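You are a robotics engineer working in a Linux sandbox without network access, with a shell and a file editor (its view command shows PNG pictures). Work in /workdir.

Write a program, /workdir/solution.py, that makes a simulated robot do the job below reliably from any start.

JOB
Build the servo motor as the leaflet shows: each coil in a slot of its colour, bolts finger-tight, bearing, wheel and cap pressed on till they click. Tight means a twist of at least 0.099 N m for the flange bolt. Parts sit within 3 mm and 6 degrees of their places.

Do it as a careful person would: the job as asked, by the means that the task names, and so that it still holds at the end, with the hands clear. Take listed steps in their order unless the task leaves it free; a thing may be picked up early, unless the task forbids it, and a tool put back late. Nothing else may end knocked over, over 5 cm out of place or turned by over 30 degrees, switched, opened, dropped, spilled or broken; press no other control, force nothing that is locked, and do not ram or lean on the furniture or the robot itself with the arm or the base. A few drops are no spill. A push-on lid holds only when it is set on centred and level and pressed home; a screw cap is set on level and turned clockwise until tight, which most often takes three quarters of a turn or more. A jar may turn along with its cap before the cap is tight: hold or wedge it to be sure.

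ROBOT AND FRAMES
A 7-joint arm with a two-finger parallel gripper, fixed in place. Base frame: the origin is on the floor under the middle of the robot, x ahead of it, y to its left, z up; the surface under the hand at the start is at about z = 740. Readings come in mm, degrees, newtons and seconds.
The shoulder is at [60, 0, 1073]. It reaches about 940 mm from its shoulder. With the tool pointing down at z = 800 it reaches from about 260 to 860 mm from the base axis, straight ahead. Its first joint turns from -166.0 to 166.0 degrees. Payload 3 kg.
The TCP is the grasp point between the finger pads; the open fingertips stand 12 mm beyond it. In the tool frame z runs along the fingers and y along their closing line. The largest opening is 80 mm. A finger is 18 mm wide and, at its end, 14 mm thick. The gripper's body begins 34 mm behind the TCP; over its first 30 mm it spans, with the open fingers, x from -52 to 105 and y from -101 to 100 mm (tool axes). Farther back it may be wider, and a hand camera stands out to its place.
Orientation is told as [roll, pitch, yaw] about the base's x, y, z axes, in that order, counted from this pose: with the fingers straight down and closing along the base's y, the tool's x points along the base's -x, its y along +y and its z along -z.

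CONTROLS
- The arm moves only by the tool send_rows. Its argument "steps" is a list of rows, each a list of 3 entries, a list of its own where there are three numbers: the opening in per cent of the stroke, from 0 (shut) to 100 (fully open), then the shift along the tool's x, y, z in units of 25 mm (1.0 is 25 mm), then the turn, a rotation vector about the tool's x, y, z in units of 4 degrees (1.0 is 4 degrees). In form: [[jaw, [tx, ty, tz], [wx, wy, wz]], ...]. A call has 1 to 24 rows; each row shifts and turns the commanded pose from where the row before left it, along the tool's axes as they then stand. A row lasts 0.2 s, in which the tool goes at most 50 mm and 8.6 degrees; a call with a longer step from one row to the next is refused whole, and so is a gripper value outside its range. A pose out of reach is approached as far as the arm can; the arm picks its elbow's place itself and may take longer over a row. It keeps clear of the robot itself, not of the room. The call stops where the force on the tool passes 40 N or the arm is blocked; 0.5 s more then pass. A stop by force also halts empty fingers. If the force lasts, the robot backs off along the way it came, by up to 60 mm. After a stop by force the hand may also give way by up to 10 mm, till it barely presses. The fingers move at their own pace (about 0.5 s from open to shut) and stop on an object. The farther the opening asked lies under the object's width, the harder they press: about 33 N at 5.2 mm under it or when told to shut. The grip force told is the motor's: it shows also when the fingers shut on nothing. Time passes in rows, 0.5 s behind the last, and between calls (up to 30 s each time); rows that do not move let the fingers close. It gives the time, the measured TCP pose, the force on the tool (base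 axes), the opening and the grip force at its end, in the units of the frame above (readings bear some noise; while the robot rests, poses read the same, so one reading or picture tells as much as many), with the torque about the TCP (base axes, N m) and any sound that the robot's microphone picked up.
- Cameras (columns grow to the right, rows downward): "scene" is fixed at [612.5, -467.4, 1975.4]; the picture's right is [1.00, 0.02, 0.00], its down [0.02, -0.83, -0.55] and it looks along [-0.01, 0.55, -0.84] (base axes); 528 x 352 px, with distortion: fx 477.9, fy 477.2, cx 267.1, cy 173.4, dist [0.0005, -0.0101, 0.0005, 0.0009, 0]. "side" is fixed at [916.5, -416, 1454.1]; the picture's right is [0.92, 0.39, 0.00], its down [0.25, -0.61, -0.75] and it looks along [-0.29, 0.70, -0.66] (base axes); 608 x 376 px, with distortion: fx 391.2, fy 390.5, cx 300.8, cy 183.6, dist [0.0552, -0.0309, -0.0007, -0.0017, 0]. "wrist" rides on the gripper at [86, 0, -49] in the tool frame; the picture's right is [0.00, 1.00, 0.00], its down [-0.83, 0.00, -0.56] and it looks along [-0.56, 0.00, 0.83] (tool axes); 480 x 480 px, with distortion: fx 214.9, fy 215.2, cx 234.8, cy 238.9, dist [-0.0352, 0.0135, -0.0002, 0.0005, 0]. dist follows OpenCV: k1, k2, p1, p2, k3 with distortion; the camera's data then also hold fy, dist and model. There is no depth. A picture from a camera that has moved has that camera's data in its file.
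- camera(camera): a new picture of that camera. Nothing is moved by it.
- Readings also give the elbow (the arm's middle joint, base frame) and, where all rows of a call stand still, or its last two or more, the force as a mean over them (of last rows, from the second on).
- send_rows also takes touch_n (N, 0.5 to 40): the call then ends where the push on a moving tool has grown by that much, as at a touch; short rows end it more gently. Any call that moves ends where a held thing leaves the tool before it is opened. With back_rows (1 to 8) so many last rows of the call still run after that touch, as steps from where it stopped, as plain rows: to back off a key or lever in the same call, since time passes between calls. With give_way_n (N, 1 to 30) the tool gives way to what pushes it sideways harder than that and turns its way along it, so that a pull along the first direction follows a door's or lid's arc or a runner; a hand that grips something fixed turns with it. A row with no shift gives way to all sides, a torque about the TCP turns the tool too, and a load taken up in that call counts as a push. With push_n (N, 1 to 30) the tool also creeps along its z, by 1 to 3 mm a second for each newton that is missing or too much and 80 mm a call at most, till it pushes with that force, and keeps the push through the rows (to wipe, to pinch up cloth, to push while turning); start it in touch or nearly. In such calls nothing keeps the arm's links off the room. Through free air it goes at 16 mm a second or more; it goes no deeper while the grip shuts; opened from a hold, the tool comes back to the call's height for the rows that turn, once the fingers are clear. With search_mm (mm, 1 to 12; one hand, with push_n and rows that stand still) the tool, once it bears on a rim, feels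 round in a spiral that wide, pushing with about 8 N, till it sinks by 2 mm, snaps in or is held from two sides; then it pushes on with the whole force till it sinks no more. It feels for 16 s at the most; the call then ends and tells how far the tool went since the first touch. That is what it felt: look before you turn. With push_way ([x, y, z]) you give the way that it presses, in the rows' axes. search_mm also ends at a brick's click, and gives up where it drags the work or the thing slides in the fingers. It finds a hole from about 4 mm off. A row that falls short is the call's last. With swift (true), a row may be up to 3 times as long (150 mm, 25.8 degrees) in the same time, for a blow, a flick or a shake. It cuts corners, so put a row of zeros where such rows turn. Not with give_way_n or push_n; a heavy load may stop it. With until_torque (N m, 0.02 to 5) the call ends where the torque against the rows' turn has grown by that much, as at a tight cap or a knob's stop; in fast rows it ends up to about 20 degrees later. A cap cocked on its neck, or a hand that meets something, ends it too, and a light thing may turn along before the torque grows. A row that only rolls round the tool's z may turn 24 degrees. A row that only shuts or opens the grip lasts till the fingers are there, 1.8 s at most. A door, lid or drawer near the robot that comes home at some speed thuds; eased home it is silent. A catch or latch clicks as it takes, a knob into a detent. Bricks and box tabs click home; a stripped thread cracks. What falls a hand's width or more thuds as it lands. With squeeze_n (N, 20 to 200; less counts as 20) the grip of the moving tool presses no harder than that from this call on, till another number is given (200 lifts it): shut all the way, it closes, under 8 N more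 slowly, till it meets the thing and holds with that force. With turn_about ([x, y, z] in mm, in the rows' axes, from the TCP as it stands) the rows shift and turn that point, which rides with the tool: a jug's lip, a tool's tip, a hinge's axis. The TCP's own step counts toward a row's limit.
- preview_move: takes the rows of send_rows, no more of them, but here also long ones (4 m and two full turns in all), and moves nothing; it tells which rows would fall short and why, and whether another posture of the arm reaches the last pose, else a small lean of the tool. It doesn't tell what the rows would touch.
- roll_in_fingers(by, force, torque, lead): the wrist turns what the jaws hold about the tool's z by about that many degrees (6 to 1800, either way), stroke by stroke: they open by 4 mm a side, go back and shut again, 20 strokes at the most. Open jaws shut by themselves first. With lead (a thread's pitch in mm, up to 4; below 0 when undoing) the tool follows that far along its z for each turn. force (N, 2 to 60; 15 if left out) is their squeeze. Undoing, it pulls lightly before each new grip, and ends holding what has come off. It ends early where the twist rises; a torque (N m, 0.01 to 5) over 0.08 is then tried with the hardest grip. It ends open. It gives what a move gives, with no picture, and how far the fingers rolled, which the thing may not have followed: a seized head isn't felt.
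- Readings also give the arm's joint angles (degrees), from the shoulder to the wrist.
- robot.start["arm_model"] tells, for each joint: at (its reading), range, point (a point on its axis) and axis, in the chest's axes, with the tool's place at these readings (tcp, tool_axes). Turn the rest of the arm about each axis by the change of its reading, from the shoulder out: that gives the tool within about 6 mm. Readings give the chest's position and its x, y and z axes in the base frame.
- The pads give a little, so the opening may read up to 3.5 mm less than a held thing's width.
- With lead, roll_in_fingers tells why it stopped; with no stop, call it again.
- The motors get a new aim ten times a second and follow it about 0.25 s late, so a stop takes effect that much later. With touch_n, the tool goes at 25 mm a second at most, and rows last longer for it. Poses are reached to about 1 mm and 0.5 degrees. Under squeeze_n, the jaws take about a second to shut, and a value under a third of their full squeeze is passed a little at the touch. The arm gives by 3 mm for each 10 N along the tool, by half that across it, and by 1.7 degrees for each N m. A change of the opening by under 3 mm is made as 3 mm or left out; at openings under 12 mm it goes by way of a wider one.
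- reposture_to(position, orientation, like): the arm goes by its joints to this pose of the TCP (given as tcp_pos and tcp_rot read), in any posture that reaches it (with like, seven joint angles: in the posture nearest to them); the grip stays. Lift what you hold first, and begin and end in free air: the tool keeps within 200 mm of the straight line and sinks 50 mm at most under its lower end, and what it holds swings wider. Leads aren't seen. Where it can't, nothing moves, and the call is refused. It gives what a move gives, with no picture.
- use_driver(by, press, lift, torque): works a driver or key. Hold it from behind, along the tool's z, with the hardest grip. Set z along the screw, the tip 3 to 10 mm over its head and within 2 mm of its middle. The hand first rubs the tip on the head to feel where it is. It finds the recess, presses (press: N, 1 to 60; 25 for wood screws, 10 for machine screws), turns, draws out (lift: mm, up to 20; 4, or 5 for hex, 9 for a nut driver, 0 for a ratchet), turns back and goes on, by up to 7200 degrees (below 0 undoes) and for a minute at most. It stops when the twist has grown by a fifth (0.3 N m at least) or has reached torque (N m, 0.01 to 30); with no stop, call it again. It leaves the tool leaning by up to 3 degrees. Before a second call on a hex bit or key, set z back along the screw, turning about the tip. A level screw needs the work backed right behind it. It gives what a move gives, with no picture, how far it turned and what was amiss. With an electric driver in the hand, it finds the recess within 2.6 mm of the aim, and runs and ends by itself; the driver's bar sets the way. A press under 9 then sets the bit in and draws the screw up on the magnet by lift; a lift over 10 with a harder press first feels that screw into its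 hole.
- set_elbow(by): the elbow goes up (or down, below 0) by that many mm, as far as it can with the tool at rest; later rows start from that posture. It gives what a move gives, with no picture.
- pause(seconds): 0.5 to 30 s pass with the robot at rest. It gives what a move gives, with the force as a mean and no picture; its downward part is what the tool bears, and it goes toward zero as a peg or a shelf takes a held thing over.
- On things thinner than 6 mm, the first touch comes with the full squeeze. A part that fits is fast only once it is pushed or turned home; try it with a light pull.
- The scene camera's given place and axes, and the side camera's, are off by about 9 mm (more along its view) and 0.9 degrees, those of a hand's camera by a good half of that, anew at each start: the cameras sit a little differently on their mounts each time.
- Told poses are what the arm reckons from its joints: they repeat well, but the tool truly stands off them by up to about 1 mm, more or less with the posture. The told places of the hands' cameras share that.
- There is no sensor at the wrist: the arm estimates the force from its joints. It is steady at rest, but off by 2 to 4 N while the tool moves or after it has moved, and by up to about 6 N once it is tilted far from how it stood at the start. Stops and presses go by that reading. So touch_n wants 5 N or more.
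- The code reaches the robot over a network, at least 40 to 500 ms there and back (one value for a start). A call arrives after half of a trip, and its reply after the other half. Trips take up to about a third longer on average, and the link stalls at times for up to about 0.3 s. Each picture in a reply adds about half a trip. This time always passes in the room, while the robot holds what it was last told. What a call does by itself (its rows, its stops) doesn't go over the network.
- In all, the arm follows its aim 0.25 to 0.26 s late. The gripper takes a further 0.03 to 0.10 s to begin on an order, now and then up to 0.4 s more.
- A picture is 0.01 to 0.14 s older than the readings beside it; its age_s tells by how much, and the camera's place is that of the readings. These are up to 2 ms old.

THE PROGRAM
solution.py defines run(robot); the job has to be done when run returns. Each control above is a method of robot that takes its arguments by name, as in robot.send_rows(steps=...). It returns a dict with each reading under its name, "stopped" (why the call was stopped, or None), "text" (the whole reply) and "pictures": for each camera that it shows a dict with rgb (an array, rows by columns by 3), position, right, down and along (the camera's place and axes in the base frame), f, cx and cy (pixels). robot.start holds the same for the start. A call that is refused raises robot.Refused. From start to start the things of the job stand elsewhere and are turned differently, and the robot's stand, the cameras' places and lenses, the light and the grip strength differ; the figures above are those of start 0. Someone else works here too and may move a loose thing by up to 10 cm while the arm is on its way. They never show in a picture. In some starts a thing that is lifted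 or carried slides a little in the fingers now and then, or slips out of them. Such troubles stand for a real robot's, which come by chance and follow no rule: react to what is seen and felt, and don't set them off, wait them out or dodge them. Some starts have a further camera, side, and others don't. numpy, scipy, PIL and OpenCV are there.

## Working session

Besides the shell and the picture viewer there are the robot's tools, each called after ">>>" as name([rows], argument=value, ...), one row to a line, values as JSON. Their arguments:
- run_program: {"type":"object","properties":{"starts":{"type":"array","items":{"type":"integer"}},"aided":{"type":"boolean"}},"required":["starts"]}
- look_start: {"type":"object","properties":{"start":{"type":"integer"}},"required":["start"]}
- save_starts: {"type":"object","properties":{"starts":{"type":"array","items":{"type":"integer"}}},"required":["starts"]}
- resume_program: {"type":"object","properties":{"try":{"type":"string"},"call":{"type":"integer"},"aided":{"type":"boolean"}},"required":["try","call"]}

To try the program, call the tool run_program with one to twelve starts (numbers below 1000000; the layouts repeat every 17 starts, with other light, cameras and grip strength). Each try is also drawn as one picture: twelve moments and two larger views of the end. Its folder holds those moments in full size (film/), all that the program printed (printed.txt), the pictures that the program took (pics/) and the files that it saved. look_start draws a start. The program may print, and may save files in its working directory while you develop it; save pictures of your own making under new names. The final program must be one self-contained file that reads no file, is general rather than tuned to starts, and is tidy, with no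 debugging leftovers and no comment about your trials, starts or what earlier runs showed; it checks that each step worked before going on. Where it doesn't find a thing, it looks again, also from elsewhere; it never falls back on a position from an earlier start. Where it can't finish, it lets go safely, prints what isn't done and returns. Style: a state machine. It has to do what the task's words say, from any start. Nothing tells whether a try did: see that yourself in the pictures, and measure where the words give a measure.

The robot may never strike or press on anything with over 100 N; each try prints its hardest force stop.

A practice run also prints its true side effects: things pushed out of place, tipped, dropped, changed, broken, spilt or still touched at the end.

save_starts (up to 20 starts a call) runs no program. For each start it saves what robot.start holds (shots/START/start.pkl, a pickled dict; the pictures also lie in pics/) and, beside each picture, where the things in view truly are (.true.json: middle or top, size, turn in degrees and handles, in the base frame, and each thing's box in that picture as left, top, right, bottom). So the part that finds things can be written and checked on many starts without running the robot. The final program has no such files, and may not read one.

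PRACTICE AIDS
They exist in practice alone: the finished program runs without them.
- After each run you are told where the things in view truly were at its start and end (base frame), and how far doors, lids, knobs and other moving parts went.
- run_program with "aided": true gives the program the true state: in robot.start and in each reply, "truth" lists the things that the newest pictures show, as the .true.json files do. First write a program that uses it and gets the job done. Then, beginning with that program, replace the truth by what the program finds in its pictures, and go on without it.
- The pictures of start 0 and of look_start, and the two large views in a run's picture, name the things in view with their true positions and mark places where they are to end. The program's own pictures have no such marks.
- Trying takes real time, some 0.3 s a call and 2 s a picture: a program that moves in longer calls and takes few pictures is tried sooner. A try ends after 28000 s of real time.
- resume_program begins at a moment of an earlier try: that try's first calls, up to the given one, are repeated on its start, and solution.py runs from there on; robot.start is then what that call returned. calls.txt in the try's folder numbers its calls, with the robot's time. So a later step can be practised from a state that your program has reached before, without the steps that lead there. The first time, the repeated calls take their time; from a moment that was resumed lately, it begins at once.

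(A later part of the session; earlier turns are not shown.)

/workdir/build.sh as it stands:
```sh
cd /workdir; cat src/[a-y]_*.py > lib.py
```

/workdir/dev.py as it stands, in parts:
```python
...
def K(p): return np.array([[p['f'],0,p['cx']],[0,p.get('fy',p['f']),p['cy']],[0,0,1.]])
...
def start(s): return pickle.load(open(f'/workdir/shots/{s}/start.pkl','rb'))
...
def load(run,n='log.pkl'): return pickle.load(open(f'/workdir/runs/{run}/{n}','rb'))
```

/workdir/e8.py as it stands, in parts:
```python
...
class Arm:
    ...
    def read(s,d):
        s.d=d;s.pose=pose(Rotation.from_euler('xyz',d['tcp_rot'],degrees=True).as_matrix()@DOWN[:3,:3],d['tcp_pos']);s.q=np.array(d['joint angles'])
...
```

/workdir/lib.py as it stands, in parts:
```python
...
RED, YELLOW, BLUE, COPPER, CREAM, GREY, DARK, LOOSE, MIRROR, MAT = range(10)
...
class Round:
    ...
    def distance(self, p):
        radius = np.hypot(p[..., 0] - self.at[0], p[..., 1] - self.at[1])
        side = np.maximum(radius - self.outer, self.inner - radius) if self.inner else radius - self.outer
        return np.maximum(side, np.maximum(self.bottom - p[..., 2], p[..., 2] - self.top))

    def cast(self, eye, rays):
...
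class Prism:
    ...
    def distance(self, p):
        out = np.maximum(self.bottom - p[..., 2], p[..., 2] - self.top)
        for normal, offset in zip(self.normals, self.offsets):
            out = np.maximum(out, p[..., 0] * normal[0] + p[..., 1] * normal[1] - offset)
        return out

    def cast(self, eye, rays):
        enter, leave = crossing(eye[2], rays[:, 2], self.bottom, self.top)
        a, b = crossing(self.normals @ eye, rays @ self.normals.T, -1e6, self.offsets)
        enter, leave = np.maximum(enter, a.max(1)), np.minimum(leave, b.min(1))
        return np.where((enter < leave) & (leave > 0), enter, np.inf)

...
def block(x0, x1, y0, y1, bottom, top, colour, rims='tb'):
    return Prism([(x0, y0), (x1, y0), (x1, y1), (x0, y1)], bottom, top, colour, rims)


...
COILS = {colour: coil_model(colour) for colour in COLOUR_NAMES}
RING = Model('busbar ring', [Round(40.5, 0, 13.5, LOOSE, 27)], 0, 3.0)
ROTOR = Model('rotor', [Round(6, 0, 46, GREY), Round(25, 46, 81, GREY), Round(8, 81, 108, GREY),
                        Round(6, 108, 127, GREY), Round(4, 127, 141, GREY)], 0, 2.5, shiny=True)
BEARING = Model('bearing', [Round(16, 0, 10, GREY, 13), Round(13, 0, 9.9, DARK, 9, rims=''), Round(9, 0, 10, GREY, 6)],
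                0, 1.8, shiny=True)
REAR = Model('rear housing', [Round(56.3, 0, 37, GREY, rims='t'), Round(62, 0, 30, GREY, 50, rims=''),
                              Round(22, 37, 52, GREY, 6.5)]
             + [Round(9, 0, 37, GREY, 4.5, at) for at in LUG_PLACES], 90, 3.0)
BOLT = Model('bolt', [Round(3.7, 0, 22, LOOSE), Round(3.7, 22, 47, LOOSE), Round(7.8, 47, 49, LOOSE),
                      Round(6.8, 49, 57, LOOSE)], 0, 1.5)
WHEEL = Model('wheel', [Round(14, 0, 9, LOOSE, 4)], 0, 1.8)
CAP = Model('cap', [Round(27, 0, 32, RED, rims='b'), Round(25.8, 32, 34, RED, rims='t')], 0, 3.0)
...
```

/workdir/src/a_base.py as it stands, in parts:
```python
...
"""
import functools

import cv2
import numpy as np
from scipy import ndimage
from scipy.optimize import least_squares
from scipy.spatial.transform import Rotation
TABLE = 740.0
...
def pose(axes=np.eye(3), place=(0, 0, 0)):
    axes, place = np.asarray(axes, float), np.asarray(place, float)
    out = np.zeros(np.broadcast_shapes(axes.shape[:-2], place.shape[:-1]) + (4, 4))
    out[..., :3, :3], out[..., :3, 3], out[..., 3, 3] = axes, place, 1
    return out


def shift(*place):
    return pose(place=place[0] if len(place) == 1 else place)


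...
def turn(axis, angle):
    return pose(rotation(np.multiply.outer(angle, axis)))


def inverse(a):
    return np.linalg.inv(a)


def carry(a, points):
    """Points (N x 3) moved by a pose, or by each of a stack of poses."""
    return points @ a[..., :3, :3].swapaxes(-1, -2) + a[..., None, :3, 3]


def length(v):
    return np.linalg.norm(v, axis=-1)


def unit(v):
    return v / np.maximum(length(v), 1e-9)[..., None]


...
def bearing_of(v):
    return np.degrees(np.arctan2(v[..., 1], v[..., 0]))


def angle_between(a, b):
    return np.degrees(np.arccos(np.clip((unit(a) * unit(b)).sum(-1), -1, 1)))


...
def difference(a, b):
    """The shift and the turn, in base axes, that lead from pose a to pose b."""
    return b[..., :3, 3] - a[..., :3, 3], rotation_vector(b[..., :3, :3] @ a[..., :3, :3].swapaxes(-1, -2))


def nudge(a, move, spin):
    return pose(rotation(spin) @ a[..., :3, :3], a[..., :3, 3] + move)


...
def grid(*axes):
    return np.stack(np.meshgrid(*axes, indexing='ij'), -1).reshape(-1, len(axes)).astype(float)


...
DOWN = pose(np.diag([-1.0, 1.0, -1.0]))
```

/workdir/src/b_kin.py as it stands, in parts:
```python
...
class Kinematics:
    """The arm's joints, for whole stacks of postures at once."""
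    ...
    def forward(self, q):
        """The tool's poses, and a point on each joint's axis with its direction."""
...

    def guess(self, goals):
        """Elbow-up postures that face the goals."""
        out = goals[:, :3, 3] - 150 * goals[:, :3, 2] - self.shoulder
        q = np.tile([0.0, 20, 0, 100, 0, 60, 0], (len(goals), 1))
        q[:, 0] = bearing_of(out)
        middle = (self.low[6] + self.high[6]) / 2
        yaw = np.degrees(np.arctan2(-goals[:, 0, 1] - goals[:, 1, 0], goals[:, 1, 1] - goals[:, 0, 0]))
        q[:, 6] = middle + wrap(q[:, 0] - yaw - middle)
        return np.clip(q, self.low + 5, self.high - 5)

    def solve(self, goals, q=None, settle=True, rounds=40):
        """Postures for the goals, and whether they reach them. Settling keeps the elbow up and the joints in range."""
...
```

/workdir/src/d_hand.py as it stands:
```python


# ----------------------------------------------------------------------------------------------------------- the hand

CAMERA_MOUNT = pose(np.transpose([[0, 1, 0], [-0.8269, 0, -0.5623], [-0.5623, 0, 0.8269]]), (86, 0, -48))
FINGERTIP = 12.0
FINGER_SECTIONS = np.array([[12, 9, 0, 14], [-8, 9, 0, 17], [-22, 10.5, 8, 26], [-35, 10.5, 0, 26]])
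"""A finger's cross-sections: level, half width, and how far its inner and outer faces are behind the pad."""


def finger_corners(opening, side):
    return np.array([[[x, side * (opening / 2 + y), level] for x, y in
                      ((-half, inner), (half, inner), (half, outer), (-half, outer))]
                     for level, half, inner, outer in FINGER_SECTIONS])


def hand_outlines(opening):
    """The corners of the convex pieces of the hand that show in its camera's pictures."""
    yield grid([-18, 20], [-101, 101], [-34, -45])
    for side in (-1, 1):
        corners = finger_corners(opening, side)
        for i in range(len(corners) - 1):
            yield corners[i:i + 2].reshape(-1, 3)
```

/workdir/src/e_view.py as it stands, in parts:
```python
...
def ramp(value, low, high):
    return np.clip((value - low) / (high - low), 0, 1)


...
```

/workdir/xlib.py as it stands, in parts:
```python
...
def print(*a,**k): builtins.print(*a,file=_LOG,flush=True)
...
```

```bash
cd /workdir && cat >> src/d_hand.py <<'E'


def skin(corners, step):
    """Points all over a box-like piece, which is given by its corners as a 2 x 2 x 2 block."""
    corners = np.reshape(corners, (2, 2, 2, 3)).astype(float)
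    counts = [np.ceil(length(np.diff(corners, axis=axis)).max() / step) + 1 for axis in range(3)]
    lattice = ndimage.zoom(corners, np.r_[np.divide(counts, 2), 1], order=1, mode='nearest')
    outside = np.ones(lattice.shape[:3], bool)
    outside[1:-1, 1:-1, 1:-1] = False
    return lattice[outside]


def bar(profile, half, step):
    return skin([[x, y, z] for x, z in profile for y in (-half, half)], step)


FINGER_POINTS = np.concatenate([skin(finger_corners(0, side)[i:i + 2, [0, 1, 3, 2]], step)
                                for side in (-1, 1) for i, step in enumerate((4.5, 6, 7))])
FINGER_WAYS = np.repeat([-Y, Y], len(FINGER_POINTS) // 2, 0)
PALM_POINTS = np.concatenate([bar([(-18, -34), (18, -34), (-25, -95), (25, -95)], 101, 11),
                              bar([(-52, -45), (-28, -45), (-52, -82), (-28, -82)], 18, 10),
                              bar([(76, -62), (97, -49), (90, -82), (108, -68)], 14, 10),
                              bar([(25, -82), (78, -64), (30, -100), (86, -80)], 14, 14)])
WRIST_BALLS = np.array([[0, 0, -135, 52], [0, -70, -132, 42], [0, 75, -125, 32], [0, 0, -190, 50], [0, 0, -245, 50.0]])
FOREARM_RADIUS = 68.0


def finger_points(opening):
    return FINGER_POINTS + np.multiply.outer(np.divide(opening, 2), FINGER_WAYS)
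E
cat > src/j_grips.py <<'E'


# -------------------------------------------------------------------------------------------------- ways to hold things

Grip = namedtuple('Grip', 'pose width cost final')
"""The tool's pose in a model's axes and the width between the pads. A final grip will do for fitting the part."""


def dip(tilt):
    """How far the fingers of a tilted tool reach below its grasp point."""
    return FINGERTIP * abs(np.cos(np.radians(tilt))) + 9 * abs(np.sin(np.radians(tilt)))


def pinch(frame, width, tilt, x, z, cost, final=False, flips=(0,)):
    """Grips that close along a frame's y. They come down its z, or from its x side by so much tilt."""
    return [Grip(frame @ shift(x, 0, z) @ turn(Y, tilt) @ DOWN @ turn(Z, flip), width, cost, final) for flip in flips]


def top_grips(width, level, frames=(np.eye(4),), limit=45, cost=0.0):
    """Grips from above whose fingertips end at a level."""
    return [grip for frame in frames for tilt in (0, 10, -10, 20, -20, 30, -30, 40, -40, 50, -50)
            for grip in pinch(frame, width, tilt, 0, level + dip(tilt), cost + (tilt / 15) ** 2, abs(tilt) <= limit)]


def side_grips(width, levels, tilts, beyond, frames=(np.eye(4),), cost=0.0, final=False):
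    """Grips from the side whose fingertips reach so far beyond the frame's z axis."""
    return [grip for frame in frames for level in levels for tilt in tilts for i, depth in enumerate(beyond)
            for grip in pinch(frame, width, tilt, dip(90 - tilt) - depth, level, cost + 2 * i, final, (0, 180))]


def coil_grips():
    radial, across = [turn(Z, 90), turn(Z, -90)], [shift(6, 0, 0), shift(6, 0, 0) @ turn(Z, 180)]
    lengthwise = [shift(2, 0, 29) @ turn(X, side) @ turn(Y, spin) for side in (90, -90) for spin in (0, 180)]
    return (top_grips(21, 46, radial, limit=20) + top_grips(21, 49, radial, limit=0, cost=4)
            + side_grips(21, (46, 30), (40, 50, 60, 75, 90, 110, 130, 155, 180), (6, 2), radial, cost=8)
            + top_grips(30, 44, across, limit=-1, cost=16)
            + side_grips(30, (46, 30), (35, 50, 70, 90, 130), (8, 4), across, cost=20)
            + side_grips(61, (0,), (45, 67, 90, 113, 135), (6,), lengthwise, cost=22))


def bolt_grips():
    """The shank is held aslant, with the fingers just clear of the flange and of the bench."""
    out = []
    for tilt in (40, 47, 55, 63, 90):
        sine, cosine = np.sin(np.radians(tilt)), np.cos(np.radians(tilt))
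        for cost, depth in enumerate((5, 3.5, 2)):
            x = dip(90 - tilt) - depth
            level = 45.5 - (9 + (7 - x) * cosine) / sine
            out += pinch(np.eye(4), 8, tilt, x, level, 2 * cost + ((tilt - 47) / 12) ** 2, tilt < 70, (0, 180))
    return out


@functools.lru_cache(maxsize=None)
def grips_for(model):
    if model in COILS.values():
        grips = coil_grips()
    else:
        grips = {RING: top_grips(13.5, 5, [shift(0, 33.75, 0), shift(0, -33.75, 0)], limit=30),
                 ROTOR: top_grips(12, 110) + side_grips(50, (62, 68), (45, 52, 60, 75, 90), (9,), cost=8),
                 BEARING: top_grips(32, 2.5), WHEEL: top_grips(28, 2.5), BOLT: bolt_grips(),
                 REAR: top_grips(44, 40, turn(Z, np.arange(0, 90, 15))),
                 CAP: top_grips(54, 12) + side_grips(54, (20,), (45, 60, 90, 120, 135, 180), (9,), cost=12)}[model]
    return [grip for grip in grips if model.distance(carry(grip.pose, PALM_POINTS)).min() > 3]


HEAD_GRIP = Grip(shift(0, 0, 62) @ DOWN, 14, 0, True)
E
cat > src/k_plan.py <<'E'


# ----------------------------------------------------------------------------------------------------------- planning

STEEPEST = 64.0
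STAND_OFF = 75.0
TRAVEL_GAP = 25.0
Stop = namedtuple('Stop', 'pose joints opening cost')
"""A pose of the tool, a posture that reaches it, the opening that fits in there, and how awkward it is."""
Plan = namedtuple('Plan', 'grip pick goal place cost')


def gaps(points, things, within):
    """How far points are from the nearest of the things, up to a limit."""
    out = np.full(points.shape[:-1], within)
    if points.size:
        low, high = points.reshape(-1, 3).min(0), points.reshape(-1, 3).max(0)
        for thing in things:
            if length(np.clip(thing.middle, low, high) - thing.middle) < thing.model.radius + within:
                out = np.minimum(out, thing.distance(points, within))
    return out


def turns_of(model):
    """The turns about its axis that leave a model as it is."""
    return turn(Z, np.arange(0, 360, model.period or 15))


def levelled(thing):
    """The pose of a thing; a round one that does not stand upright is turned till its y is level."""
    if thing.model.period or thing.tilt < 8:
        return thing.pose
    return thing.pose @ turn(Z, bearing_of(thing.pose[2, :3]))


class Planner:
    """Finds grips, viewpoints and ways for the arm that keep clear of the things on the bench."""

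    def __init__(self, kinematics):
        self.kinematics = kinematics

    def link_gaps(self, joints, things, floor=TABLE):
        tools, points, _ = self.kinematics.forward(joints)
        forearm = points[:, 3:4] + np.linspace(0, 1, 6)[:, None] * (points[:, 4:5] - points[:, 3:4])
        balls = np.concatenate([carry(tools, WRIST_BALLS[:, :3]), forearm], 1)
        distances = np.minimum(gaps(balls, things, 110.0), balls[..., 2] - floor)
        return (distances - np.r_[WRIST_BALLS[:, 3], [FOREARM_RADIUS] * 6]).min(1)

    @staticmethod
    def crowding(poses, openings, things, spare):
        """How tight it is around the hand; endless where it has not even so much room to spare."""
        fingers, out = carry(poses, finger_points(openings)), np.full(len(poses), np.inf)
        finger_gap = gaps(fingers, things, 12.0 + spare).min(1) - spare
        free = (finger_gap > 0.6) & (fingers[..., 2].min(1) > TABLE + 0.9 + spare)
        palm = carry(poses[free], PALM_POINTS)
        palm_gap = np.minimum(gaps(palm, things, 25.0 + spare), palm[..., 2] - TABLE).min(1) - spare
        out[free] = np.where(palm_gap > 3, 6 * np.exp(-finger_gap[free] / 2.5) + 12 * np.exp(-palm_gap / 6), np.inf)
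        return out

    def appraise(self, poses, openings, things, spare=0.0, corridor=True):
        """How awkward poses of the tool are, with their ways in and out, and postures for them."""
        kinematics, openings = self.kinematics, np.broadcast_to(openings, len(poses))
        slant, joints = angle_between(poses[:, :3, 2], -Z), np.zeros((len(poses), 7))
        cost = np.where(slant < STEEPEST, (slant / 35) ** 2, np.inf)
        ways = [poses] + [poses @ shift(0, 0, -back) for back in (25, 55) * corridor]
        for i, way in enumerate(ways + [shift(30 * Z) @ poses] * corridor):
            left = np.flatnonzero(np.isfinite(cost))
            for some in np.array_split(left, len(left) // 200 + 1):
                cost[some] += self.crowding(way[some], openings[some], things, spare) * (0.2 if i else 1)
        left = np.flatnonzero(np.isfinite(cost))
        if len(left):
            joints[left], reached = kinematics.solve(poses[left])
            slack = kinematics.slack(joints[left])
            for way in [poses @ shift(0, 0, -STAND_OFF), shift(60 * Z) @ poses] * corridor:
                raised, also = kinematics.solve(way[left], joints[left], settle=False, rounds=8)
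                reached, slack = reached & also, np.minimum(slack, kinematics.slack(raised))
            room = np.minimum(self.link_gaps(joints[left], things) - spare, 40)
            strain = 6 * np.exp(-slack / 8) + 8 * np.exp(-np.maximum(room, 0) / 10) + kinematics.stretch(joints[left])
            cost[left] += np.where(reached & (slack > 4) & (room > 5) & (strain < 99), strain, np.inf)
        return cost, joints

    def picks(self, thing, grips, things, leans=(0,)):
        """For each grip, the best way to come at a thing with it."""
        tools = levelled(thing) @ turns_of(thing.model)[:, None] @ np.array([grip.pose for grip in grips])
        tools = (tools @ turn(X, np.array(leans))[:, None, None]).reshape(-1, len(grips), 4, 4)
        leaning = np.repeat(np.abs(leans), len(tools) // len(leans))[:, None] * 0.6
        best = [Stop(None, None, 0, np.inf)] * len(grips)
        for extra, play in ((0, 16), (1.5, 10), (4, 6)):
            openings = np.minimum([grip.width + play for grip in grips], 80)
            cost, joints = self.appraise(tools.reshape(-1, 4, 4), np.tile(openings, len(tools)), things)
            cost, joints = cost.reshape(len(tools), -1) + extra + leaning, joints.reshape(len(tools), -1, 7)
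            for j, i in enumerate(cost.argmin(0)):
                if cost[i, j] < best[j].cost:
                    best[j] = Stop(tools[i, j], joints[i, j], openings[j], cost[i, j])
        return best

    def places(self, grip, goals, extras, things):
        """The best of the goals to bring a thing to that is held with a grip, and the way to stand there."""
        opening = min(grip.width + 6, 80)
        cost, joints = self.appraise(goals @ grip.pose, opening, things)
        i = np.argmin(cost + extras)
        return goals[i], Stop(goals[i] @ grip.pose, joints[i], opening, (cost + extras)[i])

    def plan(self, thing, grips, goals, extras, things, leans=(0,)):
        """The best way to take a thing to one of the goals, or None."""
        picks, best = self.picks(thing, grips, things, leans), Plan(None, None, None, None, np.inf)
        for grip, pick in sorted(zip(grips, picks), key=lambda pair: pair[0].cost + pair[1].cost):
            if grip.cost + pick.cost < best.cost:
                goal, place = self.places(grip, goals, extras, things)
                if grip.cost + pick.cost + place.cost < best.cost:
                    best = Plan(grip, pick, goal, place, grip.cost + pick.cost + place.cost)
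        return best if best.grip else None

    def viewpoint(self, points, things, near, distance, eyes=(), opening=60.0):
        """A stop from which the camera sees the points, near a posture but not near the given eyes; or None."""
        middle, choices = points.mean(0), grid(np.arange(0, 360, 30), (-30, -12, 8), (distance, distance + 60))
        poses = (shift(middle) @ turn(Z, choices[:, 0]) @ turn(Y, choices[:, 1]) @ DOWN
                 @ shift(-choices[:, 2:] * CAMERA_MOUNT[:3, 2] + CAMERA_MOUNT[:3, 3] * [-1, 0, 0] * 0 + 0)
                 ) if False else None
        cameras = (shift(middle) @ turn(Z, choices[:, 0]) @ turn(Y, choices[:, 1]) @ DOWN
                   @ pose(CAMERA_MOUNT[:3, :3], -choices[:, 2:] * CAMERA_MOUNT[:3, 2]))
        poses = cameras @ inverse(CAMERA_MOUNT)
        cost, joints = self.appraise(poses, opening, things, spare=22.0, corridor=False)
        cost += length(joints - near) / 40 + (choices[:, 2] - distance) / 20
        for i in np.flatnonzero(np.isfinite(cost)):
            eye = cameras[i, :3, 3]
            hidden = np.any([thing.cast(eye, unit(points - eye)) < length(points - eye) - 1 for thing in things], 0)
            cost[i] += 20 * hidden.mean() + sum(12 * ramp(angle_between(eye - middle, other - middle), 42, 15)
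                                                for other in eyes)
        i = cost.argmin()
        return Stop(poses[i], joints[i], opening, cost[i]) if np.isfinite(cost[i]) else None

    def course(self, corners, start, end):
        """Postures and poses, a row apart, on the way by the joints through the corners from one pose to another."""
        steps = np.linspace(0, len(corners) - 1, 120)
        joints = np.transpose([np.interp(steps, np.arange(len(corners)), joint) for joint in np.transpose(corners)])
        poses, share = self.kinematics.forward(joints)[0], steps[:, None] / steps[-1]
        first, last = np.concatenate(difference(poses[0], start)), np.concatenate(difference(poses[-1], end))
        poses = nudge(poses, *np.split(first + share * (last - first), 2, 1))
        move, spin = difference(poses[:-1], poses[1:])
        effort = np.r_[0, np.cumsum(np.maximum(length(move) / 44, length(spin) / 7.4) + 1e-6)]
        marks = np.interp(np.linspace(0, effort[-1], int(effort[-1]) + 2), effort, np.arange(len(effort)))
        before = np.minimum(marks.astype(int), len(move) - 1)
        rest = (marks - before)[:, None]
        return joints[before], nudge(poses[before], rest * move[before], rest * spin[before])

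    def raised(self, joints, height):
        tool = self.kinematics.forward(joints[None])[0]
        out = (tool[0, :3, 3] - self.kinematics.shoulder) * [1, 1, 0]
        goal = shift(height * (Z - 0.5 * unit(out) * ramp(length(out), 550, 750))) @ tool
        return self.kinematics.solve(goal, joints, settle=False, rounds=10)[0][0]

    def route(self, joints, start, stop, opening, load, things):
        """The lowest way to a stop that keeps the hand and its load clear of everything."""
        points = np.concatenate([finger_points(opening)[::3], PALM_POINTS[::2], load])
        best, heights = (-np.inf, None), grid(*[(0, 50, 110, 180, 260)] * 2)
        for up, down in heights[np.argsort(heights.sum(1), kind='stable')]:
            corners = [joints] + [self.raised(joints, up)] * (up > 0) + [self.raised(stop.joints, down)] * (down > 0)
            postures, poses = self.course(corners + [stop.joints], start, stop.pose)
            swept = carry(np.concatenate([poses, nudge(poses[:-1], *np.divide(difference(poses[:-1], poses[1:]), 2))]),
                          points)
            room = np.minimum(gaps(swept, things, 30.0), swept[..., 2] - TABLE - 45).min(1)
            room[:len(poses)] = np.minimum(room[:len(poses)], self.link_gaps(postures, things))
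            wanted = np.min([room[end] - 1 + 0.2 * length(swept - swept[end]).min(1) for end in (0, len(poses) - 1)], 0)
            margin = (room - np.minimum(wanted, TRAVEL_GAP)).min()
            best = max(best, (margin, (postures, poses)), key=lambda option: option[0])
            if margin >= 0:
                break
        return best[1]
E
python3 - <<'E'
import re
p='/workdir/src/k_plan.py';s=open(p).read()
a=s.index("        poses = (shift(middle) @ turn(Z, choices[:, 0])");b=s.index("        cameras = (shift(middle)")
open(p,'w').write(s[:a]+s[b:])
p='/workdir/src/a_base.py';s=open(p).read()
s=s.replace("import functools\n","import functools\nfrom collections import Counter, namedtuple\n").replace("import least_squares","import least_squares, linear_sum_assignment")
open(p,'w').write(s)
p='/workdir/src/b_kin.py';s=open(p).read()
s=s.replace('''    def guess(self''','''    def stretch(self, q):
        """A cost for postures in which the elbow is nearly straight or the wrist nearly folded."""
        return np.where(q[:, 3] > 33, 4 * np.exp((33 - q[:, 3]) / 10), np.inf)

    def guess(self''')
open(p,'w').write(s)
E
sh build.sh; cat > a.py <<'E'
from od import *
st=pickle.load(open('shots/0/start.pkl','rb'));K=Kinematics(st)
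q=np.tile([0,60,0,0,0,90,0.],(12,1));q[:,3]=np.arange(10,70,5)
print(length(K.forward(q)[1][:,4]-K.shoulder))
for m in (COILS[RED],RING,ROTOR,BEARING,WHEEL,BOLT,REAR,CAP): print(m.name,len(grips_for(m)),sum(g.final for g in grips_for(m)))
print(len(FINGER_POINTS),len(PALM_POINTS))
for g in grips_for(BOLT)[::2]:
    f=carry(g.pose,FINGER_POINTS);print(g.pose[:3,3],f[:,0].min().round(1),f[:,2].min().round(1),BOLT.distance(carry(g.pose,finger_points(8.))).min().round(1),end='|')
E
python3 a.py
```

```text
[711.75 715.61 718.12 719.28 719.07 717.51 714.6  710.34 704.74 697.81 689.56 680.01]
red coil 314 12
busbar ring 22 14
rotor 29 9
bearing 11 9
wheel 11 9
bolt 30 24
rear housing 66 54
cap 23 9
500 668
[ 9.61  0.   34.61] -5.0 19.6 0.3|[11.11  0.   36.39] -3.5 21.4 0.3|[12.61  0.   38.18] -2.0 23.2 0.3|[ 9.91  0.   35.91] -5.0 21.1 0.4|[11.41  0.   37.31] -3.5 22.5 0.3|[12.91  0.   38.71] -2.0 23.9 0.4|[ 9.99  0.   36.61] -5.0 22.4 0.3|[11.49  0.   37.66] -3.5 23.4 0.3|[12.99  0.   38.71] -2.0 24.5 0.3|[ 9.78  0.   36.81] -5.0 23.3 0.3|[11.28  0.   37.58] -3.5 24.1 0.3|[12.78  0.   38.34] -2.0 24.9 0.3|[ 7.   0.  36.5] -5.0 26.0 0.4|[ 8.5  0.  36.5] -3.5 26.0 0.3|[10.   0.  36.5] -2.0 26.0 0.8|
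```

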